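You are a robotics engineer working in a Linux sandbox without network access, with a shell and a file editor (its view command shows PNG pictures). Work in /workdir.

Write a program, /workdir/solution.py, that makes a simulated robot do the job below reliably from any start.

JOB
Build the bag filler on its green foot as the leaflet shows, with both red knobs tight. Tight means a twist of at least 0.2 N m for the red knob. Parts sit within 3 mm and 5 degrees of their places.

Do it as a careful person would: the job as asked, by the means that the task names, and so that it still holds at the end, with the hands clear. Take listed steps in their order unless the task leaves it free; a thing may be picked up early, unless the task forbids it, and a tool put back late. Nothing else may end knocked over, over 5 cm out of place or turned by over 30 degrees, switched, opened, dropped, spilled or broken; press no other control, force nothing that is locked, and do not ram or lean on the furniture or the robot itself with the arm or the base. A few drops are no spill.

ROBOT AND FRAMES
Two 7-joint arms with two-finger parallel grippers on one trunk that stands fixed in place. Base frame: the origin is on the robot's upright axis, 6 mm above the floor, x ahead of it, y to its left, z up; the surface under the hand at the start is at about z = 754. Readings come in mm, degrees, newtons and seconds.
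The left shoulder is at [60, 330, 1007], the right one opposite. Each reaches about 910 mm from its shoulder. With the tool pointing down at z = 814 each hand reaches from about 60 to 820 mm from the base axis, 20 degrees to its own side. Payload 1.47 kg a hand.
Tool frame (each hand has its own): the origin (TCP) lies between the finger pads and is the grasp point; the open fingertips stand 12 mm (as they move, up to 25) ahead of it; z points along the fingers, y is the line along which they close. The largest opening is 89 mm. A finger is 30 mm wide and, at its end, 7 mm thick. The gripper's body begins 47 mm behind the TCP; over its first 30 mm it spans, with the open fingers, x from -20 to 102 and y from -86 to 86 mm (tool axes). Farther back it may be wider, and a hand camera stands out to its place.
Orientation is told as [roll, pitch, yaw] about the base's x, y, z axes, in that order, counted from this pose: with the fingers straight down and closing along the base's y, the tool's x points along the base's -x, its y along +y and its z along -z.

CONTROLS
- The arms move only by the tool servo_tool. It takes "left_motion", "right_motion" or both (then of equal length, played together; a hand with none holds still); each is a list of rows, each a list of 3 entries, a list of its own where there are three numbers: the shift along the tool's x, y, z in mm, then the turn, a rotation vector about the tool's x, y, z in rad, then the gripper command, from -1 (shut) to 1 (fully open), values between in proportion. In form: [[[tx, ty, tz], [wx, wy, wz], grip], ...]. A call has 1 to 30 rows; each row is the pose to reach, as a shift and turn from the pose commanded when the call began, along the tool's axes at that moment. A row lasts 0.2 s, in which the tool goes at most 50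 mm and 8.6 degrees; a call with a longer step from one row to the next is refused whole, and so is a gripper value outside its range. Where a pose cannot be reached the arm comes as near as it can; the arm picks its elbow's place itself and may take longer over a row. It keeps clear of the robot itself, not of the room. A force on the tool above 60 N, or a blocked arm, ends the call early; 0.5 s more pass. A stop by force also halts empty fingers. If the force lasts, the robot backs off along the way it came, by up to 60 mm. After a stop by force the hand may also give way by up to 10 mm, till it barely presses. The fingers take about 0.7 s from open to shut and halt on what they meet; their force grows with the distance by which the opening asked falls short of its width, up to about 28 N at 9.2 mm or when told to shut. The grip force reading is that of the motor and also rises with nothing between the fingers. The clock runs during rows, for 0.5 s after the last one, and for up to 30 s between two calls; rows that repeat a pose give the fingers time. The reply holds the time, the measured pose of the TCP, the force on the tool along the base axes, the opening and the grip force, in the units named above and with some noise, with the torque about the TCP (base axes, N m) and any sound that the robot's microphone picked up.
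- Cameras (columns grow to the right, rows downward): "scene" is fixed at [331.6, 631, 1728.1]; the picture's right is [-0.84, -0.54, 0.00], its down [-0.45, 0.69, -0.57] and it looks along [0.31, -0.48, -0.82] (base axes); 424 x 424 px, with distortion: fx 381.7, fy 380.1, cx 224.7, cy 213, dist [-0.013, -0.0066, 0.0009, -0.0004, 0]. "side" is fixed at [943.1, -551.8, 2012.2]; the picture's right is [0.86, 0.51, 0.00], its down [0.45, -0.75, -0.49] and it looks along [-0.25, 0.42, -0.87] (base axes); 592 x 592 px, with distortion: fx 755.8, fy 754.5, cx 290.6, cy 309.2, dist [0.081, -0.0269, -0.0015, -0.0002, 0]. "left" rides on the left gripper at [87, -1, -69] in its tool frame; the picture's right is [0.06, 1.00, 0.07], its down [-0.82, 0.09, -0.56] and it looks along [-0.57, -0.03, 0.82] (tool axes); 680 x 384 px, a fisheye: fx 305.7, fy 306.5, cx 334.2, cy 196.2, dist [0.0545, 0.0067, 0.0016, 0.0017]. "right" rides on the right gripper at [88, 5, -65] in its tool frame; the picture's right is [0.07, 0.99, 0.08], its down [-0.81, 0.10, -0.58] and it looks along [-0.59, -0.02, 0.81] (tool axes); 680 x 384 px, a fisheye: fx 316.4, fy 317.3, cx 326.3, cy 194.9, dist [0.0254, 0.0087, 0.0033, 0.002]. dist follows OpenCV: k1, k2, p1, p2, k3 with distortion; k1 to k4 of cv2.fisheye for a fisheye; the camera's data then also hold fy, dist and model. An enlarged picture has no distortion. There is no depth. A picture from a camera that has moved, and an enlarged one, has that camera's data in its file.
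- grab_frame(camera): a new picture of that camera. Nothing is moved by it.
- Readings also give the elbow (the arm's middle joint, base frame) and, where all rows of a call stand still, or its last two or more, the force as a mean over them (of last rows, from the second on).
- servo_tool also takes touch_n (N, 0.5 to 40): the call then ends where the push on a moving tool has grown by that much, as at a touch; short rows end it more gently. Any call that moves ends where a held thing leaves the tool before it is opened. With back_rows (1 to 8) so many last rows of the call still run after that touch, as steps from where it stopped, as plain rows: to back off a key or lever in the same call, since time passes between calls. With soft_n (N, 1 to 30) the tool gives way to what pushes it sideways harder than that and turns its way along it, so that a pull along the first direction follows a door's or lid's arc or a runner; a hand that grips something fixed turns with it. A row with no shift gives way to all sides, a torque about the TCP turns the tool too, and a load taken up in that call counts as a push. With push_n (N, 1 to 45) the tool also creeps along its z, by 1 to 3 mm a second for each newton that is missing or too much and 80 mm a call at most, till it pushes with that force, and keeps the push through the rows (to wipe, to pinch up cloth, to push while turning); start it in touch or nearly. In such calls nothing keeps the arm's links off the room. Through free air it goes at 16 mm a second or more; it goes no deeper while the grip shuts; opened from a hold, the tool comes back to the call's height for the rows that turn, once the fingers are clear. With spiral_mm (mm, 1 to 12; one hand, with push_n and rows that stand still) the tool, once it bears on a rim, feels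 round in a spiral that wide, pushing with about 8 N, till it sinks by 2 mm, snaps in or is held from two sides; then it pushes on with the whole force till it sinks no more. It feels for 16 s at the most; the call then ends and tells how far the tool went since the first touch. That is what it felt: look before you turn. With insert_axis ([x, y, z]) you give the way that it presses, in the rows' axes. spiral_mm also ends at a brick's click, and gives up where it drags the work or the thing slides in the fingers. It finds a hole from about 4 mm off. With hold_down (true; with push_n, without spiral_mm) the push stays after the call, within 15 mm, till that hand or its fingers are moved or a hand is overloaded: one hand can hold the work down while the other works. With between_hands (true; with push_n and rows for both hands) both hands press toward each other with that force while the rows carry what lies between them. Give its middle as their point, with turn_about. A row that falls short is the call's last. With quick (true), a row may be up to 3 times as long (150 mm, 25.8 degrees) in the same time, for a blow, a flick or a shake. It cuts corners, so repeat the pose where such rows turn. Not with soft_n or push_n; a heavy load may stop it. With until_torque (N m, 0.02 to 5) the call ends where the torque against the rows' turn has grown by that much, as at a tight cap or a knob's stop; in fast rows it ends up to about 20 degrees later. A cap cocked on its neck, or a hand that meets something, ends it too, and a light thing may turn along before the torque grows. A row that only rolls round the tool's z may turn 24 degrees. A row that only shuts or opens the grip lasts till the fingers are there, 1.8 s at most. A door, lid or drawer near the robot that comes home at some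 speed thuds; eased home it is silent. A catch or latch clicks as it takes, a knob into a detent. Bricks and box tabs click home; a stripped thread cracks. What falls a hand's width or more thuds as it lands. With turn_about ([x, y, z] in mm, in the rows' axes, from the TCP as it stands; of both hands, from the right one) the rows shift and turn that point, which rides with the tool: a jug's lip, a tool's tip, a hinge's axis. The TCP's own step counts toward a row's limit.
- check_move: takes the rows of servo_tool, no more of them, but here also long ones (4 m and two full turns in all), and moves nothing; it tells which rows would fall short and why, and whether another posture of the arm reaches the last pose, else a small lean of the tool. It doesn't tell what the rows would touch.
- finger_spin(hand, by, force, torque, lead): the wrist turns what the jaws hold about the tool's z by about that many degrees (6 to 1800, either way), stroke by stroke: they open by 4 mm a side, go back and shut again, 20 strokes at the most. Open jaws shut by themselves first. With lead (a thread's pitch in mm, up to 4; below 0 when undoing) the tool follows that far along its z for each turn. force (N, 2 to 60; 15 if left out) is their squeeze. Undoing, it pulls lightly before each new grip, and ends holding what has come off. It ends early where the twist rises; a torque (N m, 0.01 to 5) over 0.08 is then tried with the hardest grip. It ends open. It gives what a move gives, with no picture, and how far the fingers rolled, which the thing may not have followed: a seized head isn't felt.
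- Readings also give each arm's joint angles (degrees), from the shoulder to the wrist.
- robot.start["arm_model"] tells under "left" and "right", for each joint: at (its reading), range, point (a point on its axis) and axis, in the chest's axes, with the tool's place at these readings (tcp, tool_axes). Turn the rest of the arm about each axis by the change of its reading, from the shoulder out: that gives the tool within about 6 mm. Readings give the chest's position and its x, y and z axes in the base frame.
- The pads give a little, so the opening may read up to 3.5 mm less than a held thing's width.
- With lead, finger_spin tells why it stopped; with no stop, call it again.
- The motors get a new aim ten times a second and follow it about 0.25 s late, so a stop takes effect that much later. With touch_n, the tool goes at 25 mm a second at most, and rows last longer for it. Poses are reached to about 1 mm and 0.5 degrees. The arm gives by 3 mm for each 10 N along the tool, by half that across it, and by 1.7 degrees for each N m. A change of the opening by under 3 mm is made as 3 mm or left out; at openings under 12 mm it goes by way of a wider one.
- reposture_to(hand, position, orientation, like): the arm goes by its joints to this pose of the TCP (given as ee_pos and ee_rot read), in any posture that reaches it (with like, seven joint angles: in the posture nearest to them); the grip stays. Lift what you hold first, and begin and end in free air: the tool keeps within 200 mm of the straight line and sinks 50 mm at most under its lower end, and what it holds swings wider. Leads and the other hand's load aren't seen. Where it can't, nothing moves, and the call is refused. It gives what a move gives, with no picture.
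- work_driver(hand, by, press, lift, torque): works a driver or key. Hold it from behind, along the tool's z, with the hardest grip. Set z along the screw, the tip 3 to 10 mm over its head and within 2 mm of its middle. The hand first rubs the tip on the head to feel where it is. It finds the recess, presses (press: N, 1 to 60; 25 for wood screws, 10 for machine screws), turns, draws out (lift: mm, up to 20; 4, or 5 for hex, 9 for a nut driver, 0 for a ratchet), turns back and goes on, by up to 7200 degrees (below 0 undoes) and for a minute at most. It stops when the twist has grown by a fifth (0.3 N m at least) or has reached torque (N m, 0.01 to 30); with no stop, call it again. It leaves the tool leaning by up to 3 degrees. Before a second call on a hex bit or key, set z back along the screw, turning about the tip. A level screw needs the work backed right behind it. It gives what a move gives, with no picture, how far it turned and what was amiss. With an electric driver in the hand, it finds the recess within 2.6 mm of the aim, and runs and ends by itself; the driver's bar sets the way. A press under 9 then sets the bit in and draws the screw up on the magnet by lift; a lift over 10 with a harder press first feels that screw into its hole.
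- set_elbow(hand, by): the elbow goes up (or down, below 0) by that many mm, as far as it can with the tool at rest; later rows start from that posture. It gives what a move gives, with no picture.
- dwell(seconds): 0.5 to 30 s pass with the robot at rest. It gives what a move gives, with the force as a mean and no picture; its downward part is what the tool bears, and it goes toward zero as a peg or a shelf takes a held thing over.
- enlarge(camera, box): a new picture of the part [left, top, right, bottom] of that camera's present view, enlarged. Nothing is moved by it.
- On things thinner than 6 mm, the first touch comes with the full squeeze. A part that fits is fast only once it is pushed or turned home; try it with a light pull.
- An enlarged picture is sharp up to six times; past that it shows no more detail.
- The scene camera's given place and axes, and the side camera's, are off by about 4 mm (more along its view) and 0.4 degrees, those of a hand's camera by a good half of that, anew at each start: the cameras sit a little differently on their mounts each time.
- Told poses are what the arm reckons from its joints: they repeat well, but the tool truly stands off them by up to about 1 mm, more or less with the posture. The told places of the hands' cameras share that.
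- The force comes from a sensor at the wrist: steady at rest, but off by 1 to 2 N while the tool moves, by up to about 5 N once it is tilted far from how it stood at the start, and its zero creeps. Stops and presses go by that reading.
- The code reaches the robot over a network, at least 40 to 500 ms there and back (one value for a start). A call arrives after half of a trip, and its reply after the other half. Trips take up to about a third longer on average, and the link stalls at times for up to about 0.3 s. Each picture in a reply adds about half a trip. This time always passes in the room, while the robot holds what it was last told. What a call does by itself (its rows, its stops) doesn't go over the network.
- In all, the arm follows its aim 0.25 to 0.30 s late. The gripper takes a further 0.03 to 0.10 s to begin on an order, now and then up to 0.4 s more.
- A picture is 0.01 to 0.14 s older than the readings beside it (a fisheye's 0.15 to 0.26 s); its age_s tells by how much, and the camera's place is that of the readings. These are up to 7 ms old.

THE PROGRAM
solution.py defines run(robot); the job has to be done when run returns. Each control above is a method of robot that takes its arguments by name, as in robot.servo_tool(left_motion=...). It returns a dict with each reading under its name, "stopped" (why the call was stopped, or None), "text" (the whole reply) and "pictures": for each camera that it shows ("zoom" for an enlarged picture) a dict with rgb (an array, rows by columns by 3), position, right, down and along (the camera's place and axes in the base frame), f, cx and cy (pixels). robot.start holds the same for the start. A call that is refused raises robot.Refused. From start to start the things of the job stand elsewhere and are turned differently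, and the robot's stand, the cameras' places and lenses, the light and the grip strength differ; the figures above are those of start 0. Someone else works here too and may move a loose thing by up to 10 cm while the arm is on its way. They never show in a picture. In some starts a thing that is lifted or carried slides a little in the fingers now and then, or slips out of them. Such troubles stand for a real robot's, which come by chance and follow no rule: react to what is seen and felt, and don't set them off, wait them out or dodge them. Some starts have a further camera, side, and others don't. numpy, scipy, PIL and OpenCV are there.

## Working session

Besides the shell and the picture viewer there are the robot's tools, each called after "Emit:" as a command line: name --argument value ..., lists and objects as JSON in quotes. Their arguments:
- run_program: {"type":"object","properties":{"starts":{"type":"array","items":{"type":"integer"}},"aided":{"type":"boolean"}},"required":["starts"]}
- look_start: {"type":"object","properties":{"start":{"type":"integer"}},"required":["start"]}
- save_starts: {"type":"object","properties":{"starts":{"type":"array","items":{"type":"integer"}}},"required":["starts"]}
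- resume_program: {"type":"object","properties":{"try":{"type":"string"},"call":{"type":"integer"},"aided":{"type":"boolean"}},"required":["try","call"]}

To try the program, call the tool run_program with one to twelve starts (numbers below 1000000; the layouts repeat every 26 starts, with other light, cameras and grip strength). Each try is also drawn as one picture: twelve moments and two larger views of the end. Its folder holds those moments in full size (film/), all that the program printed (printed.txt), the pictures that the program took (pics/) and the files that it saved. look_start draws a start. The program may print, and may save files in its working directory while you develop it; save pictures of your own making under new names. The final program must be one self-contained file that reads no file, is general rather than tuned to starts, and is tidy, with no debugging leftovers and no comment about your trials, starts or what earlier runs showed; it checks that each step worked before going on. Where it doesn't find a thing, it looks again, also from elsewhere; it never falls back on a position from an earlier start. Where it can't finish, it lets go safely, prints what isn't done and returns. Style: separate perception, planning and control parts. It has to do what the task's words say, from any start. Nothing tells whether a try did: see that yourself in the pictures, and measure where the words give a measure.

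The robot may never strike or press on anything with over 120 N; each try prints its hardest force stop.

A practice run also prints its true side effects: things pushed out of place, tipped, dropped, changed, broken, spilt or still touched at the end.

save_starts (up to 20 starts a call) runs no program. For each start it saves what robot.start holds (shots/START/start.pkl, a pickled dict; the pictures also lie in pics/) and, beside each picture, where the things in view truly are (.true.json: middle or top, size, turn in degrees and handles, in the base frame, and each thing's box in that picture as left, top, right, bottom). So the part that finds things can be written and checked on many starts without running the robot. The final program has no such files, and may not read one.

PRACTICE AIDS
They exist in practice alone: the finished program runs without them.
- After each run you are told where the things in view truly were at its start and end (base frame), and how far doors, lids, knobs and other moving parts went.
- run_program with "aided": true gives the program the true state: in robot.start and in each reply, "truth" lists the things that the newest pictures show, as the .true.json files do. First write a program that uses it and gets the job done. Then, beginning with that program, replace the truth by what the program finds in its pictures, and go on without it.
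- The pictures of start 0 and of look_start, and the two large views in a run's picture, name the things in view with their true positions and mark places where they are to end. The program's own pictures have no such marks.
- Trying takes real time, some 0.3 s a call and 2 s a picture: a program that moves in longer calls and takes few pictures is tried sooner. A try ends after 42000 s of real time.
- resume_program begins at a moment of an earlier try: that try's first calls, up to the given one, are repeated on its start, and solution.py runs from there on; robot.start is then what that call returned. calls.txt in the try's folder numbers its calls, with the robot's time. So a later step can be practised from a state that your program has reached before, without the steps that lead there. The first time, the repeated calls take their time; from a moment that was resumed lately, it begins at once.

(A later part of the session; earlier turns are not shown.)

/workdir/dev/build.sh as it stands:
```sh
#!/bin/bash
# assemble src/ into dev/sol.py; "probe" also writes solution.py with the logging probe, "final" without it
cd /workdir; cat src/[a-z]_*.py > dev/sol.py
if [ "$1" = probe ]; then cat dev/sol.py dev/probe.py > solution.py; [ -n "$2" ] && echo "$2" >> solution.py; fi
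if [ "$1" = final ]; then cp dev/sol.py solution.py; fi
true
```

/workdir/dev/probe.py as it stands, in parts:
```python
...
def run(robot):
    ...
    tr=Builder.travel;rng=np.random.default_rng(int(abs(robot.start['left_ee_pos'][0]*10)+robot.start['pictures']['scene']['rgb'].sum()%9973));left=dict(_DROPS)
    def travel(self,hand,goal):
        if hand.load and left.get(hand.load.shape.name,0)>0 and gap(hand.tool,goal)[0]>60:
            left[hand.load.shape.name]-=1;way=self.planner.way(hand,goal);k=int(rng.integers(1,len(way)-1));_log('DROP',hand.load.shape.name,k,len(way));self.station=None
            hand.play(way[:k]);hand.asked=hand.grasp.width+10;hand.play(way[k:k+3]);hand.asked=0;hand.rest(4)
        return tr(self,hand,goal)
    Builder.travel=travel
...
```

Emit:
run_program --starts '[7,110,113,115,116,140]' --aided true

```text
start 7: the program ran to its end; ended at 819 s after 318 calls; force stops 0; side effects: none; picture: runs/020_start7/film.png
truly, at the start (base frame, mm): green filler foot middle [641.0, -95.0, 779.0], turned 25.0 degrees; square leg middle [581.0, 99.0, 837.0], turned 95.0 degrees; square leg middle [584.0, 29.0, 837.0], turned 177.0 degrees; white bag cup middle [715.0, -458.0, 810.0], turned 64.0 degrees; green bridge plate middle [550.0, -374.0, 781.0], turned -67.0 degrees; orange hopper middle [649.0, -363.0, 820.0], turned 27.0 degrees; red knob middle [538.0, 79.0, 791.0], turned 91.0 degrees; red knob middle [546.0, 7.0, 791.0], turned 113.0 degrees; hopper board middle [594.0, -400.0, 784.0], turned -103.0 degrees; leg block middle [557.0, 63.0, 771.0], turned -87.0 degrees; bag filler leaflet middle [748.0, 324.0, 893.0], turned -91.0 degrees
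truly, at the end (base frame, mm): green filler foot middle [452.0, -139.0, 779.0], turned 14.0 degrees; square leg middle [530.0, -120.0, 843.0], turned 102.0 degrees; square leg middle [374.0, -158.0, 843.0], turned -168.0 degrees; white bag cup middle [453.0, -139.0, 822.0], turned 137.0 degrees; green bridge plate middle [453.0, -140.0, 903.0], turned 14.0 degrees; orange hopper middle [453.0, -140.0, 921.0], turned 64.0 degrees; red knob middle [374.0, -158.0, 918.0], turned -159.0 degrees; red knob middle [530.0, -120.0, 918.0], turned -50.0 degrees; hopper board middle [594.0, -400.0, 784.0], turned -102.0 degrees; bag filler leaflet middle [748.0, 324.0, 893.0], turned -91.0 degrees; amber tab packet middle [588.0, 621.0, 770.0], turned 89.0 degrees; white counting dish middle [334.0, -712.0, 777.0], turned -99.0 degrees
truly, parts that move: carton flap turns from 0 (shut) to 80 (open) degrees: -0.1 at the start, -0.1 to -0.1 on the way, -0.1 at the end; kitchen scale tare button slides from 0 (shut) to 2 (open) mm: -0 at the start, -0 to -0 on the way, -0 at the end
The bag filler is built and both knobs are tight.

start 110: the program ran to its end; ended at 134 s after 60 calls; force stops 0; side effects: none; picture: runs/020_start110/film.png
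truly, at the start (base frame, mm): green filler foot middle [703.0, 232.0, 771.0], turned 6.0 degrees; square leg middle [655.0, 457.0, 830.0], turned 81.0 degrees; square leg middle [648.0, 388.0, 830.0], turned -94.0 degrees; white bag cup middle [798.0, -76.0, 810.0], turned -157.0 degrees; green bridge plate middle [713.0, -28.0, 776.0], turned 105.0 degrees; orange hopper middle [825.0, 25.0, 812.0], turned 136.0 degrees; red knob middle [590.0, 466.0, 783.0], turned 11.0 degrees; red knob middle [589.0, 406.0, 783.0], turned -36.0 degrees; white counting dish middle [602.0, -394.0, 769.0], turned -59.0 degrees; leg block middle [627.0, 425.0, 763.0], turned -96.0 degrees; bag filler leaflet middle [787.0, 661.0, 886.0], turned -79.0 degrees
truly, at the end (base frame, mm): green filler foot middle [770.0, 274.0, 771.0], turned 2.0 degrees; square leg middle [655.0, 457.0, 830.0], turned 81.0 degrees; square leg middle [648.0, 388.0, 830.0], turned -94.0 degrees; white bag cup middle [798.0, -76.0, 810.0], turned -157.0 degrees; green bridge plate middle [713.0, -28.0, 776.0], turned 105.0 degrees; orange hopper middle [825.0, 25.0, 812.0], turned 136.0 degrees; red knob middle [590.0, 466.0, 783.0], turned 11.0 degrees; red knob middle [589.0, 406.0, 783.0], turned -36.0 degrees; leg block middle [627.0, 425.0, 763.0], turned -96.0 degrees; carton flap middle [944.0, 284.0, 755.0], turned to -0.1 degrees (shut 0.0, open 80.0); hopper board middle [790.0, -30.0, 776.0], turned -80.0 degrees; steel tab middle [1041.0, 325.0, 766.0], turned -37.0 degrees; steel tab middle [1039.0, 359.0, 766.0], turned -24.0 degrees; steel tab middle [1044.0, 338.0, 766.0], turned 27.0 degrees; steel tab middle [1046.0, 340.0, 764.0], turned -61.0 degrees; steel tab middle [1042.0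, 366.0, 765.0], turned -53.0 degrees
truly, parts that move: carton flap turns from 0 (shut) to 80 (open) degrees: -0.1 at the start, -0.1 to -0.1 on the way, -0.1 at the end
Trouble: the foot has moved
w_foot(tow.side)
    ~~~~~~~~~~~~~^^^^^^^^^^
  File "solution.py", line 2074, in f
    r=g(self,*a,**k)
  File "solution.py", line 1776, in tow_foot
    hand = self.use(tow.side)
  File "solution.py", line 1674, in use
    self.park(hand)
    ~~~~~~~~~^^^^^^
  File "solution.py", line 1665, in park
    self.travel(hand, tool_at(hand.side, above(hand.side, np.r_[hand.stance[:5], 180], ALOFT)), exactly=False)
    ~~~~~~~~~~~^^^^^^^^^^^^^^^^^^^^^^^^^^^^^^^^^^^^^^^^^^^^^^^^^^^^^^^^^^^^^^^^^^^^^^^^^^^^^^^^^^^^^^^^^^^^^^^
TypeError: run.<locals>.travel() got an unexpected keyword argument 'exactly'

start 113: the program ran to its end; ended at 937 s after 344 calls; force stops 0; side effects: none; picture: runs/020_start113/film.png
truly, at the start (base frame, mm): green filler foot middle [663.0, 85.0, 772.0], turned -15.0 degrees; square leg middle [534.0, 289.0, 828.0], turned -70.0 degrees; square leg middle [556.0, 223.0, 828.0], turned -156.0 degrees; white bag cup middle [625.0, -248.0, 809.0], turned -45.0 degrees; green bridge plate middle [532.0, -172.0, 775.0], turned -124.0 degrees; orange hopper middle [661.0, -133.0, 811.0], turned 71.0 degrees; red knob middle [498.0, 251.0, 782.0], turned -161.0 degrees; red knob middle [507.0, 186.0, 782.0], turned -26.0 degrees; hopper board middle [612.0, -177.0, 775.0], turned -95.0 degrees; leg block middle [521.0, 248.0, 762.0], turned -71.0 degrees; bag filler leaflet middle [665.0, 542.0, 884.0], turned -81.0 degrees
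truly, at the end (base frame, mm): green filler foot middle [581.0, 74.0, 770.0], turned 7.0 degrees; square leg middle [502.0, 64.0, 834.0], turned -85.0 degrees; square leg middle [660.0, 84.0, 834.0], turned -174.0 degrees; white bag cup middle [581.0, 74.0, 813.0], turned 12.0 degrees; green bridge plate middle [581.0, 74.0, 894.0], turned 7.0 degrees; orange hopper middle [581.0, 73.0, 912.0], turned 89.0 degrees; red knob middle [660.0, 84.0, 909.0], turned 22.0 degrees; red knob middle [502.0, 64.0, 909.0], turned 92.0 degrees; white counting dish middle [419.0, -528.0, 768.0], turned -71.0 degrees; leg block middle [521.0, 248.0, 762.0], turned -71.0 degrees; bag filler leaflet middle [665.0, 542.0, 884.0], turned -81.0 degrees
truly, parts that move: carton flap turns from 0 (shut) to 80 (open) degrees: -0.2 at the start, -0.2 to -0.1 on the way, -0.1 at the end; kitchen scale tare button slides from 0 (shut) to 2 (open) mm: -0 at the start, -0 to -0 on the way, -0 at the end
The bag filler is built and both knobs are tight.

start 115: the program ran to its end; ended at 1111 s after 398 calls; force stops 0; side effects: none; picture: runs/020_start115/film.png
truly, at the start (base frame, mm): green filler foot middle [714.0, -115.0, 778.0], turned 31.0 degrees; square leg middle [741.0, 129.0, 837.0], turned 97.0 degrees; square leg middle [749.0, 60.0, 837.0], turned -168.0 degrees; white bag cup middle [734.0, -440.0, 817.0], turned 55.0 degrees; green bridge plate middle [585.0, -332.0, 783.0], turned -103.0 degrees; orange hopper middle [762.0, -316.0, 816.0], turned 47.0 degrees; red knob middle [699.0, 140.0, 790.0], turned -87.0 degrees; red knob middle [685.0, 51.0, 790.0], turned 69.0 degrees; hopper board middle [653.0, -347.0, 783.0], turned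 -103.0 degrees
truly, at the end (base frame, mm): green filler foot middle [489.0, -58.0, 778.0], turned -20.0 degrees; square leg middle [564.0, -86.0, 843.0], turned 68.0 degrees; square leg middle [414.0, -31.0, 843.0], turned 158.0 degrees; white bag cup middle [488.0, -59.0, 821.0], turned 131.0 degrees; green bridge plate middle [489.0, -59.0, 902.0], turned -20.0 degrees; orange hopper middle [489.0, -59.0, 920.0], turned 77.0 degrees; red knob middle [564.0, -86.0, 917.0], turned 19.0 degrees; red knob middle [414.0, -31.0, 917.0], turned -160.0 degrees; white counting dish middle [345.0, -664.0, 776.0], turned -113.0 degrees; hopper board middle [653.0, -347.0, 783.0], turned -103.0 degrees
truly, parts that move: carton flap turns from 0 (shut) to 80 (open) degrees: -0.1 at the start, -0.1 to -0.1 on the way, -0.1 at the end
Trouble: the leg slipped out of the fingers
The bag filler is built and both knobs are tight.

start 116: the program ran to its end; ended at 910 s after 315 calls; force stops 0; side effects: none; picture: runs/020_start116/film.png
truly, at the start (base frame, mm): green filler foot middle [590.0, -101.0, 780.0], turned -28.0 degrees; square leg middle [597.0, 138.0, 839.0], turned 73.0 degrees; square leg middle [583.0, 70.0, 839.0], turned 78.0 degrees; white bag cup middle [627.0, -446.0, 819.0], turned -77.0 degrees; green bridge plate middle [467.0, -403.0, 785.0], turned 104.0 degrees; orange hopper middle [598.0, -333.0, 821.0], turned 16.0 degrees; red knob middle [539.0, 173.0, 792.0], turned -92.0 degrees; red knob middle [517.0, 82.0, 792.0], turned 52.0 degrees; leg block middle [566.0, 109.0, 772.0], turned -102.0 degrees; hopper board middle [555.0, -382.0, 785.0], turned -88.0 degrees
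truly, at the end (base frame, mm): green filler foot middle [488.0, -62.0, 780.0], turned -19.0 degrees; square leg middle [563.0, -88.0, 845.0], turned 69.0 degrees; square leg middle [412.0, -35.0, 845.0], turned 69.0 degrees; white bag cup middle [488.0, -62.0, 823.0], turned -39.0 degrees; green bridge plate middle [488.0, -62.0, 904.0], turned 161.0 degrees; orange hopper middle [487.0, -63.0, 922.0], turned 50.0 degrees; red knob middle [412.0, -35.0, 919.0], turned 131.0 degrees; red knob middle [563.0, -88.0, 919.0], turned 165.0 degrees; hopper board middle [555.0, -382.0, 785.0], turned -88.0 degrees; white counting dish middle [251.0, -634.0, 778.0], turned -63.0 degrees
truly, parts that move: carton flap turns from 0 (shut) to 80 (open) degrees: -0.1 at the start, -0.1 to -0.1 on the way, -0.1 at the end; kitchen scale tare button slides from 0 (shut) to 2 (open) mm: -0 at the start, -0 to -0 on the way, -0 at the end
The bag filler is built and both knobs are tight.

start 140: the program ran to its end; ended at 368 s after 182 calls; force stops 0; side effects: none; picture: runs/020_start140/film.png
truly, at the start (base frame, mm): green filler foot middle [683.0, 28.0, 776.0], turned -15.0 degrees; square leg middle [643.0, 257.0, 835.0], turned -3.0 degrees; square leg middle [634.0, 188.0, 835.0], turned -103.0 degrees; white bag cup middle [746.0, -371.0, 784.0], turned 84.0 degrees; green bridge plate middle [515.0, -241.0, 781.0], turned -97.0 degrees; orange hopper middle [671.0, -250.0, 814.0], turned 172.0 degrees; red knob middle [603.0, 245.0, 788.0], turned 51.0 degrees; red knob middle [575.0, 186.0, 788.0], turned 113.0 degrees; leg block middle [614.0, 226.0, 768.0], turned -98.0 degrees; hopper board middle [584.0, -250.0, 781.0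], turned -97.0 degrees
truly, at the end (base frame, mm): green filler foot middle [564.0, 45.0, 776.0], turned -6.0 degrees; square leg middle [644.0, 37.0, 841.0], turned -5.0 degrees; square leg middle [485.0, 52.0, 841.0], turned -96.0 degrees; white bag cup middle [564.0, 45.0, 819.0], turned -148.0 degrees; green bridge plate middle [515.0, -241.0, 781.0], turned -97.0 degrees; orange hopper middle [671.0, -250.0, 814.0], turned 172.0 degrees; red knob middle [603.0, 245.0, 788.0], turned 51.0 degrees; red knob middle [574.0, 186.0, 788.0], turned 113.0 degrees; hopper board middle [584.0, -250.0, 781.0], turned -97.0 degrees; leg block middle [613.0, 226.0, 768.0], turned -98.0 degrees; carton flap middle [853.0, -35.0, 760.0], turned to -0.1 degrees (shut 0.0, open 80.0); steel tab middle [957.0, 1.0, 770.0], turned -61.0 degrees; steel tab middle [958.0, -37.0, 771.0], turned -61.0 degrees; steel tab middle [966.0, -26.0, 771.0], turned 3.0 degrees; black sleeve middle [966.0, -6.0, 766.0], turned 35.0 degrees; black sleeve middle [967.0, -42.0, 766.0], turned 6.0 degrees
truly, parts that move: carton flap turns from 0 (shut) to 80 (open) degrees: -0.1 at the start, -0.1 to -0.1 on the way, -0.1 at the end; right goods cupboard door turns from 0 (shut) to 100 (open) degrees: 0 at the start, 0 to 0 on the way, 0 at the end
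, in advance
    self.bring(step)
    ~~~~~~~~~~^^^^^^
  File "solution.py", line 1955, in bring
    hand = self.use(sketch.side if sketch else planner.nearer_side(thing.centre))
  File "solution.py", line 1674, in use
    self.park(hand)
    ~~~~~~~~~^^^^^^
  File "solution.py", line 1665, in park
    self.travel(hand, tool_at(hand.side, above(hand.side, np.r_[hand.stance[:5], 180], ALOFT)), exactly=False)
    ~~~~~~~~~~~^^^^^^^^^^^^^^^^^^^^^^^^^^^^^^^^^^^^^^^^^^^^^^^^^^^^^^^^^^^^^^^^^^^^^^^^^^^^^^^^^^^^^^^^^^^^^^^
TypeError: run.<locals>.travel() got an unexpected keyword argument 'exactly'
```

```bash
cd /workdir && sed -i 's/def travel(self,hand,goal):/def travel(self,hand,goal,**kw):/; s/return tr(self,hand,goal)/return tr(self,hand,goal,**kw)/' dev/probe.py && grep -h "twist [0-9]" runs/020*/log.txt | awk '{printf $NF" "}'; V=1 dev/lg 020_start7 | grep -A9 -m1 "> twist" | cut -c1-130; dev/build.sh probe "_DROPS=dict(leg=1,cup=1,plate=1,knob=1,hopper=1)"
```

```text
0.34 0.41 0.38 0.37 0.40 0.36 0.35 0.40 518s #213 > twist right 
519s #214 . r 3 [531.3 -120.3 938.2] [-0.6 -1.1 173.5] F [0.6 0.2 -0.1] [-0.04 0.1 -0.01] w 45.6 J [8. 62. 24.] 
520s #215 . r 2 [531.3 -120.3 938.2] [-0.7 -1.1 173.5] F [0.5 0.1 -0.3] [-0.01 0.1 -0.01] w 29.7 J [8. 62. 24.] 
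522s #216 . r 5 [531.4 -120.3 938.2] [-0.7 -1.2 173.5] F [-1.7 -0.9 5.3] [-0.04 0.17 0.01] w 29.7 J [8. 62. 24.] 
523s #217 . r 3 [531.4 -120.4 938.2] [-0.7 -1.2 172.8] F [-1.7 -1.1 5.6] [-0.08 0.16 0.22] w 29.7 J [8. 62. 25.] 
524s #218 . r 3 [531.4 -120.4 938.2] [-0.7 -1.2 171.4] F [-1.5 -1.1 5.4] [-0.09 0.17 0.23] w 29.7 J [8. 62. 26.] 
526s #219 . r 3 [531.4 -120.4 938.2] [-0.7 -1.2 169.9] F [-1.8 -1.2 5.9] [-0.09 0.11 0.24] w 29.7 J [8. 62. 28.] 
527s #220 . r 3 [531.3 -120.4 938.2] [-0.7 -1.1 168.3] F [-1.9 -1.2 5.5] [-0.12 0.1 0.28] w 29.7 J [8. 62. 30.] 
528s #221 . r 3 [531.3 -120.4 938.2] [-0.6 -1.1 166.7] F [-1.5 -1.8 5.6] [-0.05 0.13 0.31] w 29.7 J [8. 62. 31.] 
529s #222 . r 3 [531.2 -120.4 938.2] [-0.6 -1.1 165.2] F [-1.4 -1.7 5.7] [-0.09 0.13 0.34] w 29.7 J [8. 62. 33.] 
```

Emit:
run_program --starts '[110,140,142,145,147,148]' --aided true

```text
start 110: the simulator could not run this start; take another

start 140: the program ran to its end; ended at 1814 s after 748 calls; force stops 0; side effects: fl leg0 was dropped, not set down; fl bridge was dropped, not set down; picture: runs/021_start140/film.png
truly, at the start (base frame, mm): green filler foot middle [683.0, 28.0, 776.0], turned -15.0 degrees; square leg middle [643.0, 257.0, 835.0], turned -3.0 degrees; square leg middle [634.0, 188.0, 835.0], turned -103.0 degrees; white bag cup middle [746.0, -371.0, 784.0], turned 84.0 degrees; green bridge plate middle [515.0, -241.0, 781.0], turned -97.0 degrees; orange hopper middle [671.0, -250.0, 814.0], turned 172.0 degrees; red knob middle [603.0, 245.0, 788.0], turned 51.0 degrees; red knob middle [575.0, 186.0, 788.0], turned 113.0 degrees; leg block middle [614.0, 226.0, 768.0], turned -98.0 degrees; hopper board middle [584.0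, -250.0, 781.0], turned -97.0 degrees
truly, at the end (base frame, mm): green filler foot middle [565.0, 43.0, 776.0], turned -6.0 degrees; square leg middle [486.0, 51.0, 841.0], turned 83.0 degrees; square leg middle [645.0, 35.0, 841.0], turned -97.0 degrees; white bag cup middle [566.0, 44.0, 819.0], turned -69.0 degrees; green bridge plate middle [566.0, 44.0, 900.0], turned -6.0 degrees; orange hopper middle [567.0, 44.0, 918.0], turned -161.0 degrees; red knob middle [645.0, 35.0, 915.0], turned -88.0 degrees; red knob middle [486.0, 51.0, 915.0], turned 23.0 degrees; white counting dish middle [247.0, -604.0, 774.0], turned -136.0 degrees; hopper board middle [584.0, -250.0, 781.0], turned -97.0 degrees; leg block middle [613.0, 226.0, 768.0], turned -97.0 degrees; kitchen scale middle [536.0, -671.0, 767.0], turned -56.0 degrees
truly, parts that move: carton flap turns from 0 (shut) to 80 (open) degrees: -0.1 at the start, -0.1 to -0.1 on the way, -0.1 at the end; left goods cupboard door turns from 0 (shut) to 100 (open) degrees: 0 at the start, 0 to 0 on the way, 0 at the end; right goods cupboard door turns from 0 (shut) to 100 (open) degrees: 0 at the start, 0 to 0 on the way, 0 at the end
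Trouble: the leg slipped out of the fingers
Trouble: the cup slipped out of the fingers
Trouble: the plate slipped out of the fingers
Trouble: the knob slipped out of the fingers
Trouble: the first knob can't be put in as it is held
Trouble: the hopper slipped out of the fingers
The bag filler is built and both knobs are tight.

start 142: the program ran to its end; ended at 1781 s after 720 calls; force stops 0; side effects: fl hopper was dropped, not set down; fl leg1 was dropped, not set down; picture: runs/021_start142/film.png
truly, at the start (base frame, mm): green filler foot middle [590.0, -101.0, 780.0], turned -28.0 degrees; square leg middle [597.0, 139.0, 839.0], turned 77.0 degrees; square leg middle [583.0, 70.0, 839.0], turned 78.0 degrees; white bag cup middle [627.0, -446.0, 819.0], turned -77.0 degrees; green bridge plate middle [467.0, -403.0, 785.0], turned 104.0 degrees; orange hopper middle [598.0, -333.0, 821.0], turned 16.0 degrees; red knob middle [539.0, 172.0, 792.0], turned -92.0 degrees; red knob middle [517.0, 82.0, 792.0], turned 53.0 degrees; leg block middle [566.0, 109.0, 772.0], turned -102.0 degrees; hopper board middle [555.0, -382.0, 785.0], turned -88.0 degrees
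truly, at the end (base frame, mm): green filler foot middle [486.0, -64.0, 780.0], turned -19.0 degrees; square leg middle [561.0, -91.0, 845.0], turned 69.0 degrees; square leg middle [410.0, -37.0, 845.0], turned 160.0 degrees; white bag cup middle [485.0, -63.0, 823.0], turned -17.0 degrees; green bridge plate middle [486.0, -65.0, 904.0], turned 161.0 degrees; orange hopper middle [486.0, -66.0, 922.0], turned -127.0 degrees; red knob middle [561.0, -91.0, 919.0], turned 166.0 degrees; red knob middle [410.0, -37.0, 919.0], turned 163.0 degrees; hopper board middle [555.0, -383.0, 785.0], turned -88.0 degrees; white counting dish middle [251.0, -634.0, 778.0], turned -63.0 degrees
truly, parts that move: carton flap turns from 0 (shut) to 80 (open) degrees: -0.1 at the start, -0.1 to -0.1 on the way, -0.1 at the end; left goods cupboard door turns from 0 (shut) to 100 (open) degrees: 0 at the start, 0 to 0 on the way, 0 at the end; kitchen scale tare button slides from 0 (shut) to 2 (open) mm: -0 at the start, -0 to -0 on the way, -0 at the end
Trouble: the leg slipped out of the fingers
Trouble: the cup slipped out of the fingers
Trouble: the plate slipped out of the fingers
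Trouble: the knob slipped out of the fingers
Trouble: the knob has moved
Trouble: the fingers met something on their way in
Trouble: the fingers met something on their way in
Trouble: there is no place to lay the knob down
Trouble: the hopper slipped out of the fingers
The bag filler is built and both knobs are tight.

start 145: the program ran to its end; ended at 2323 s after 1119 calls; force stops 0; side effects: fl leg0 was dropped, not set down; fl bridge was dropped, not set down; picture: runs/021_start145/film.png
truly, at the start (base frame, mm): green filler foot middle [662.0, 52.0, 783.0], turned -22.0 degrees; square leg middle [597.0, 274.0, 841.0], turned 6.0 degrees; square leg middle [602.0, 204.0, 841.0], turned -87.0 degrees; white bag cup middle [776.0, -245.0, 822.0], turned -69.0 degrees; green bridge plate middle [704.0, -209.0, 787.0], turned -115.0 degrees; orange hopper middle [866.0, -141.0, 821.0], turned 180.0 degrees; red knob middle [550.0, 251.0, 795.0], turned 5.0 degrees; red knob middle [549.0, 188.0, 795.0], turned -49.0 degrees; leg block middle [574.0, 237.0, 774.0], turned -86.0 degrees; hopper board middle [768.0, -196.0, 787.0], turned -90.0 degrees
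truly, at the end (base frame, mm): green filler foot middle [573.0, 61.0, 783.0], turned -7.0 degrees; square leg middle [493.0, 70.0, 847.0], turned -7.0 degrees; square leg middle [652.0, 52.0, 847.0], turned -97.0 degrees; white bag cup middle [573.0, 60.0, 826.0], turned 97.0 degrees; green bridge plate middle [718.0, -204.0, 769.0], turned -83.0 degrees; orange hopper middle [979.0, -120.0, 795.0], turned 149.0 degrees; red knob middle [550.0, 251.0, 795.0], turned 5.0 degrees; red knob middle [549.0, 188.0, 795.0], turned -49.0 degrees; leg block middle [574.0, 237.0, 774.0], turned -86.0 degrees; bag filler leaflet middle [709.0, 509.0, 897.0], turned -75.0 degrees
truly, parts that move: carton flap turns from 0 (shut) to 80 (open) degrees: -0.1 at the start, -0.1 to -0.1 on the way, -0.1 at the end; kitchen scale tare button slides from 0 (shut) to 2 (open) mm: -0 at the start, -0 to -0 on the way, -0 at the end; right goods cupboard door turns from 0 (shut) to 100 (open) degrees: 0 at the start, 0 to 0 on the way, 0 at the end
Trouble: the leg slipped out of the fingers
Trouble: the fingers met something on their way in
Trouble: the leg is not where it was seen
Trouble: the cup slipped out of the fingers
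Trouble: the plate slipped out of the fingers
Trouble: the fingers closed to 8 mm on the plate
Trouble: the fingers closed to 8 mm on the plate
Trouble: the fingers closed to 8 mm on the plate
Trouble: the fingers closed to 8 mm on the plate
Trouble: the fingers closed to 8 mm on the plate
Trouble: the fingers closed to 8 mm on the plate
Trouble: the fingers closed to 8 mm on the plate
Trouble: the fingers closed to 8 mm on the plate
Trouble: the fingers closed to 8 mm on the plate
Trouble: the fingers closed to 8 mm on the plate
Trouble: the fingers closed to 8 mm on the plate
Trouble: the fingers closed to 8 mm on the plate
Trouble: the fingers closed to 8 mm on the plate
Trouble: the fingers closed to 8 mm on the plate
Trouble: the fingers closed to 8 mm on the plate
Trouble: the fingers closed to 8 mm on the plate
Trouble: the fingers closed to 8 mm on the plate
Trouble: the fingers closed to 8 mm on the plate
Trouble: the fingers closed to 8 mm on the plate
Trouble: the fingers closed to 8 mm on the plate
Trouble: the fingers closed to 8 mm on the plate
Not done: bridge plate, first knob, second knob, hopper

start 147: the program ran to its end; ended at 1569 s after 637 calls; force stops 0; side effects: none; picture: runs/021_start147/film.png
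truly, at the start (base frame, mm): green filler foot middle [678.0, 7.0, 782.0], turned 22.0 degrees; square leg middle [655.0, 178.0, 840.0], turned 75.0 degrees; square leg middle [637.0, 110.0, 840.0], turned 77.0 degrees; white bag cup middle [701.0, -367.0, 821.0], turned 172.0 degrees; green bridge plate middle [635.0, -197.0, 785.0], turned -64.0 degrees; orange hopper middle [762.0, -285.0, 820.0], turned -22.0 degrees; red knob middle [588.0, 192.0, 794.0], turned 38.0 degrees; red knob middle [597.0, 108.0, 794.0], turned -2.0 degrees; leg block middle [622.0, 150.0, 774.0], turned -105.0 degrees; hopper board middle [676.0, -251.0, 787.0], turned -118.0 degrees
truly, at the end (base frame, mm): green filler foot middle [495.0, -10.0, 782.0], turned -5.0 degrees; square leg middle [415.0, -3.0, 846.0], turned 83.0 degrees; square leg middle [575.0, -17.0, 846.0], turned 84.0 degrees; white bag cup middle [495.0, -11.0, 825.0], turned 1.0 degrees; green bridge plate middle [495.0, -10.0, 906.0], turned -5.0 degrees; orange hopper middle [495.0, -11.0, 924.0], turned 107.0 degrees; red knob middle [415.0, -3.0, 921.0], turned 94.0 degrees; red knob middle [575.0, -17.0, 921.0], turned 129.0 degrees; white counting dish middle [392.0, -702.0, 780.0], turned -137.0 degrees; kitchen scale tare button middle [539.0, -692.0, 783.0], slid to -0.0 (shut 0.0, open 2.0)
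truly, parts that move: kitchen scale tare button slides from 0 (shut) to 2 (open) mm: -0 at the start, -0 to -0 on the way, -0 at the end; carton flap turns from 0 (shut) to 80 (open) degrees: -0.1 at the start, -0.1 to -0.1 on the way, -0.1 at the end; left goods cupboard door turns from 0 (shut) to 100 (open) degrees: 0 at the start, 0 to 0 on the way, 0 at the end; right goods cupboard door turns from 0 (shut) to 100 (open) degrees: 0 at the start, 0 to 0 on the way, 0 at the end
Trouble: the foot has moved
Trouble: the leg slipped out of the fingers
Trouble: the cup slipped out of the fingers
Trouble: the plate slipped out of the fingers
Trouble: the knob slipped out of the fingers
Trouble: the hopper slipped out of the fingers
The bag filler is built and both knobs are tight.

start 148: the program ran to its end; ended at 1524 s after 602 calls; force stops 0; side effects: none; picture: runs/021_start148/film.png
truly, at the start (base frame, mm): green filler foot middle [682.0, -1.0, 772.0], turned -2.0 degrees; square leg middle [692.0, 229.0, 830.0], turned -29.0 degrees; square leg middle [661.0, 166.0, 830.0], turned 64.0 degrees; white bag cup middle [640.0, -326.0, 811.0], turned 67.0 degrees; green bridge plate middle [553.0, -238.0, 776.0], turned -86.0 degrees; orange hopper middle [763.0, -243.0, 802.0], turned -118.0 degrees; red knob middle [631.0, 253.0, 784.0], turned -61.0 degrees; red knob middle [599.0, 177.0, 784.0], turned -64.0 degrees; hopper board middle [638.0, -251.0, 776.0], turned -104.0 degrees
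truly, at the end (base frame, mm): green filler foot middle [557.0, 28.0, 772.0], turned -12.0 degrees; square leg middle [479.0, 44.0, 836.0], turned -14.0 degrees; square leg middle [636.0, 12.0, 836.0], turned 77.0 degrees; white bag cup middle [558.0, 29.0, 815.0], turned -137.0 degrees; green bridge plate middle [558.0, 28.0, 895.0], turned -12.0 degrees; orange hopper middle [558.0, 29.0, 914.0], turned 9.0 degrees; red knob middle [479.0, 44.0, 911.0], turned -124.0 degrees; red knob middle [636.0, 12.0, 911.0], turned 56.0 degrees; white counting dish middle [378.0, -604.0, 769.0], turned -105.0 degrees; hopper board middle [638.0, -251.0, 776.0], turned -104.0 degrees
truly, parts that move: carton flap turns from 0 (shut) to 80 (open) degrees: -0.1 at the start, -0.1 to -0.1 on the way, -0.1 at the end; kitchen scale tare button slides from 0 (shut) to 2 (open) mm: -0 at the start, -0 to -0 on the way, -0 at the end; right goods cupboard door turns from 0 (shut) to 100 (open) degrees: 0 at the start, 0 to 0 on the way, 0 at the end
Trouble: the leg slipped out of the fingers
Trouble: the cup slipped out of the fingers
Trouble: the plate slipped out of the fingers
Trouble: the knob slipped out of the fingers
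Trouble: the hopper slipped out of the fingers
The bag filler is built and both knobs are tight.
```

```bash
cd /workdir && ls runs/021_start110 2>&1 | head; dev/lg 021_start145 | grep "plate@.*moved\|TROUBLE\|pick\|DROP" | sed -n 1,26p | cut -c1-140; dev/lg 021_start145 | grep -A14 -m1 "plate slipped" | cut -c1-120;  dev/lg 021_start145 | grep "> pick" | tail -19 | awk '{printf $5" "$8" "$12$13" "$16"; "}'
```

```text
log.txt
pics
printed.txt
solution.py
112s #51 > pick left leg cost 0.0 lean 0 at [-0. 0. 113.3] open 44 relay False 
128s #60 DROP leg 8 22
134s #63 TROUBLE the leg slipped out of the fingers
232s #120 > pick left leg cost 0.0 lean 0 at [-0. 0. 113.3] open 44 relay False 
240s #124 TROUBLE the fingers met something on their way in
327s #177 > pick left leg cost 0.0 lean 0 at [-0. 0. 113.3] open 44 relay False 
385s #207 TROUBLE the leg is not where it was seen
442s #236 > pick left leg cost 0.0 lean 0 at [-0. 0. 113.3] open 44 relay False 
507s #266 > pick right cup cost 0.7 lean 15 at [2. 0. 87.3] open 78 relay False 
522s #275 DROP cup 16 22
530s #278 TROUBLE the cup slipped out of the fingers
623s #332 > pick right cup cost 8.8 lean 58 at [6.5 0. 84. ] open 78 relay False 
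696s #365 =refit[70] pic165 0.88 0s plate@[704.1 -209.8 787.2] tilt 0.0 err [0.1 -0.8 0.2] (0) moved 1.1 0.4
696s #365 =pin_down[69] pic165 1.0 0s plate@[704.1 -209.8 787.2] tilt 0.0 err [0.1 -0.8 0.2] (0) moved 1.1 0.4
696s #365 > pick right plate cost 3.1 lean 0 at [-0. 0. 16.1] open 74 relay False 
700s #368 =refit[71] pic166 0.86 0s plate@[703.9 -209.9 787.1] tilt 0.0 err [-0.1 -0.9 0.1] (0) moved 0.2 0.0
710s #374 =refit_held[72] pic167 0.99 0s plate@[704.1 -210.3 841.6] tilt 0.3 err [0.1 -1.3 -0.4] (0) moved 0.3 0.4
710s #374 DROP plate 4 27
716s #377 TROUBLE the plate slipped out of the fingers
798s #411 =refit[84] pic183 0.89 0s plate@[636.6 -212.4 768.8] tilt 0.0 err [-0.4 -1.4 -0.2] (0) moved 0.9 1.4
798s #411 =pin_down[83] pic183 1.0 0s plate@[636.6 -212.4 768.8] tilt 0.0 err [-0.4 -1.4 -0.2] (0) moved 0.9 1.4
798s #411 > pick right plate cost 9.5 lean 0 at [-0. 18. 26.5] open 28 relay False 
803s #414 =refit[85] pic184 0.88 0s plate@[636.6 -212.3 768.8] tilt 0.0 err [-0.4 -1.3 -0.2] (0) moved 0.1 0.0
810s #419 TROUBLE the fingers closed to 8 mm on the plate
861s #442 =refit[94] pic194 0.83 0s plate@[640.4 -212.5 768.6] tilt 0.0 err [0.4 -1.5 -0.4] (0) moved 1.6 0.8
861s #442 =pin_down[93] pic194 1.0 0s plate@[640.4 -212.5 768.6] tilt 0.0 err [0.4 -1.5 -0.4] (0) moved 1.6 0.8
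716s #377 TROUBLE the plate slipped out of the fingers
717s #378 > survey
732s #389 =refit[74] pic173 0.81 1s leg block@[574.3 238.5 773.4] tilt 0.0 err [0.3 1.5 -0.6] (0) moved 0.1 0.6
732s #389 =refit[75] pic173 0.91 1s hopper board@[768.2 -196.1 785.8] tilt 0.0 moved 0.0 0.2
732s #389 =survey[73] pic173 None 14s 
 leg@[652.3 53.3 846.4] tilt 0.1 err [0.3 1.3 -0.6] (0) 
 leg@[493.4 71.5 846.5] tilt 0.2 err [0.4 1.5 -0.5] (0) 
 cup@[573.3 61.3 825.3] tilt 0.3 err [0.3 1.3 -0.7] (0) 
 foot@[572.8 62.4 782.1] tilt 0.0 err [-0.2 1.4 -0.9] (0) 
 plate@[636.6 -211.1 768.7] tilt 1.4 err [-0.4 -0.1 -0.3] (0) 
 leg block@[574.3 238.5 773.4] tilt 0.0 err [0.3 1.5 -0.6] (0) 
 knob@[550.5 252.3 794.1] tilt 2.6 err [0.5 1.3 -0.9] (0) 
 knob@[548.9 188.4 794.1] tilt 4.4 err [-0.1 0.4 -0.9] (0) 
 hopper board@[768.2 -196.1 785.8] tilt 0.0 
760s #399 =refit[77] pic179 0.8 1s leg block@[574.6 237.9 772.3] tilt 0.0 err [0.6 0.9 -1.7] (0) moved 0.1 0.5
right 9.3 [-0.18. 28; right 9.5 [-0.18. 28; right 9.5 [-0.18. 28; right 9.5 [-0.18. 28; right 9.5 [-0.18. 28; right 9.5 [-0.18. 28; right 9.4 [-0.18. 28; right 9.5 [-0.18. 28; right 9.5 [-0.18. 28; right 9.5 [-0.18. 28; right 9.2 [-0.18. 28; right 8.9 [-0.18. 28; right 9.3 [-0.18. 28; right 9.5 [-0.18. 28; right 9.5 [-0.18. 28; right 9.5 [-0.18. 28; right 9.5 [-0.18. 28; right 9.5 [-0.18. 28; right 9.5 [-0.18. 28; 
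```

```bash
cd /workdir && cat runs/021_start110/printed.txt; dev/lg 021_start110 | grep "TROUBLE\|pick\|DROP\|tow" | cut -c1-120; V=1 dev/lg 021_start110 | tail -5; ls runs/021_start110/pics | wc -l; echo; dev/lg 021_start145 63 207 | grep "leg@\|TROUBLE" | cut -c1-130
```

```text
Trouble: the leg slipped out of the fingers
Trouble: the cup slipped out of the fingers
Trouble: the cup is not where it was seen
Trouble: the cup is not where it was seen
Trouble: the cup is not where it was seen
Trouble: the cup is not where it was seen
Trouble: the cup is not where it was seen
Trouble: the cup is not where it was seen
Trouble: the cup is not where it was seen
Trouble: the cup is not where it was seen
Trouble: the cup is not where it was seen
Trouble: the cup is not where it was seen
Trouble: the cup is not where it was seen
Trouble: the cup is not where it was seen
Trouble: the cup is not where it was seen
Trouble: the cup is not where it was seen
Trouble: the left hand did not get to its goal: stopped in row 17 (left hand): the force on the tool passed its limit at 60 N (the readings are from after the stop); the commanded pose is now the measured one
Trouble: the cup is not where it was seen
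Trouble: the cup is not where it was seen
Trouble: the cup is not where it was seen
Trouble: the cup is not where it was seen
49s #24 > tow_foot 
120s #52 > pick left leg cost 0.0 lean 0 at [-0. 0. 113.3] open 44 relay False 
136s #61 DROP leg 5 11
142s #64 TROUBLE the leg slipped out of the fingers
204s #98 > pick left leg cost 0.0 lean 0 at [-0. 0. 113.3] open 44 relay False 
277s #130 > pick left leg cost 0.0 lean 0 at [-0. 0. 113.3] open 44 relay False 
345s #160 > pick right cup cost 5.1 lean 30 at [3.8 0. 86.6] open 78 relay False 
361s #169 DROP cup 13 24
369s #172 TROUBLE the cup slipped out of the fingers
501s #241 TROUBLE the cup is not where it was seen
672s #323 TROUBLE the cup is not where it was seen
861s #408 TROUBLE the cup is not where it was seen
994s #478 TROUBLE the cup is not where it was seen
1132s #549 TROUBLE the cup is not where it was seen
1230s #601 TROUBLE the cup is not where it was seen
1333s #654 TROUBLE the cup is not where it was seen
1442s #707 TROUBLE the cup is not where it was seen
1542s #759 TROUBLE the cup is not where it was seen
1644s #812 TROUBLE the cup is not where it was seen
1748s #865 TROUBLE the cup is not where it was seen
1853s #918 TROUBLE the cup is not where it was seen
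1959s #971 TROUBLE the cup is not where it was seen
2069s #1026 TROUBLE the cup is not where it was seen
2193s #1094 TROUBLE the left hand did not get to its goal: stopped in row 17 (left hand): the force on the tool passed i
2283s #1141 TROUBLE the cup is not where it was seen
2381s #1192 TROUBLE the cup is not where it was seen
2528s #1269 TROUBLE the cup is not where it was seen
2660s #1340 TROUBLE the cup is not where it was seen
2672s #1343 . l 16 [564.9 199.9 1089.8] [-0.2 33.0 180.0] F [1.0 -0.4 0.2] [0.06 0.12 0.02] w 13.5 J [-8. 38. 21.] {stops so far: 1 the hardest at 60 N}
2675s #1346 . l 7 [440.5 220.4 1089.3] [0.2 31.0 -180.0] F [0.9 -0.5 0.3] [0.08 0.11 0.04] w 13.5 J [-1. 47. 17.] {stops so far: 1 the hardest at 60 N}
2678s #1347 . r 7 [439.8 -220.1 1089.7] [-0.2 35.2 -179.8] F [-1.7 -0.7 0.3] [0.11 -0.2 0.09] w 14.5 J [-33. 49. 42.] {stops so far: 1 the hardest at 60 N}
2681s #1350 . r 7 [565.3 -200.5 1090.1] [0.4 37.1 179.8] F [-2.0 -1.0 0.4] [0.13 -0.22 0.12] w 14.5 J [-30. 36. 38.] {stops so far: 1 the hardest at 60 N}
2684s #1351 . l 7 [565.3 199.5 1089.9] [-0.2 32.9 179.7] F [0.8 -0.4 0.4] [0.05 0.11 0.02] w 13.5 J [-8. 38. 21.] {stops so far: 1 the hardest at 60 N}
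1540

134s #63 TROUBLE the leg slipped out of the fingers
 leg@[602. 204.5 840.8] tilt 0.4 err [-0. 0.5 -0.2] (0) 
 leg@[506.2 369.5 773.2] tilt 84.9 err [-96.8 131.5 -81.8] (0) 
232s #120 =refit[14] pic58 0.79 0s leg@[601.8 204.1 840.8] tilt 0.0 err [-0.2 0.1 -0.2] (0) moved 0.4 1.5
232s #120 =pin_down[13] pic58 1.0 0s leg@[601.8 204.1 840.8] tilt 0.0 err [-0.2 0.1 -0.2] (0) moved 0.4 1.5
238s #123 =refit[15] pic59 0.83 0s leg@[601.7 204.2 841. ] tilt 0.0 err [-0.3 0.2 -0. ] (0) moved 0.2 1.0
240s #124 TROUBLE the fingers met something on their way in
 leg@[601.9 204.3 841.5] tilt 0.3 err [-0.1 0.3 0.5] (0) 
 leg@[507.4 369.6 770.3] tilt 85.2 err [-95.6 131.6 -84.7] (0) 
327s #177 =refit[21] pic93 0.81 0s leg@[601.9 204.2 840.9] tilt 0.0 err [-0.1 0.2 -0.1] (0) moved 0.6 1.6
327s #177 =pin_down[20] pic93 1.0 0s leg@[601.9 204.2 840.9] tilt 0.0 err [-0.1 0.2 -0.1] (0) moved 0.6 1.6
336s #181 =refit[22] pic94 0.82 0s leg@[601.7 204.1 840.9] tilt 0.0 err [-0.3 0.1 -0.1] (0) moved 0.2 0.7
348s #187 =refit_held[23] pic95 0.97 0s leg@[602.2 204.2 895.6] tilt 0.6 err [0.2 0.2 -0.4] (1) moved 0.4 0.6
351s #189 =refit_held[24] pic96 0.94 0s leg@[651.8 52.2 894. ] tilt 0.2 err [0.8 0.2 0. ] (0) moved 0.2 0.3
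361s #194 =refit_held[26] pic97 0.99 0s leg@[652.7 52.2 846.9] tilt 0.4 err [0.7 0.2 -0.1] (0) moved 0.4 0.3
377s #203 =refit_mounted[28] pic99 1.0 0s leg@[652.9 52.5 846.5] tilt 0.2 err [0.9 0.5 -0.5] (0) moved 0.3 0.5
385s #207 =refit[30] pic101 0.29 0s leg@[507.4 369.6 770.3] tilt 85.2 err [-95.6 131.6 -84.7] (0) moved 0.0 0.0
385s #207 =refit[31] pic101 0.41 0s leg@[502.2 387.2 789.8] tilt 89.8 err [-100.8 149.2 -65.2] (0) moved 0.0 0.0
385s #207 =refit[32] pic101 0.42 0s leg@[506.9 376.1 799.4] tilt 90.2 err [-96.1 138.1 -55.6] (0) moved 0.0 0.0
385s #207 =pin_down[29] pic101 0.0 3s leg@[506.9 376.1 799.4] tilt 90.2 err [-96.1 138.1 -55.6] (0) moved 30.2 176.8
385s #207 TROUBLE the leg is not where it was seen
```

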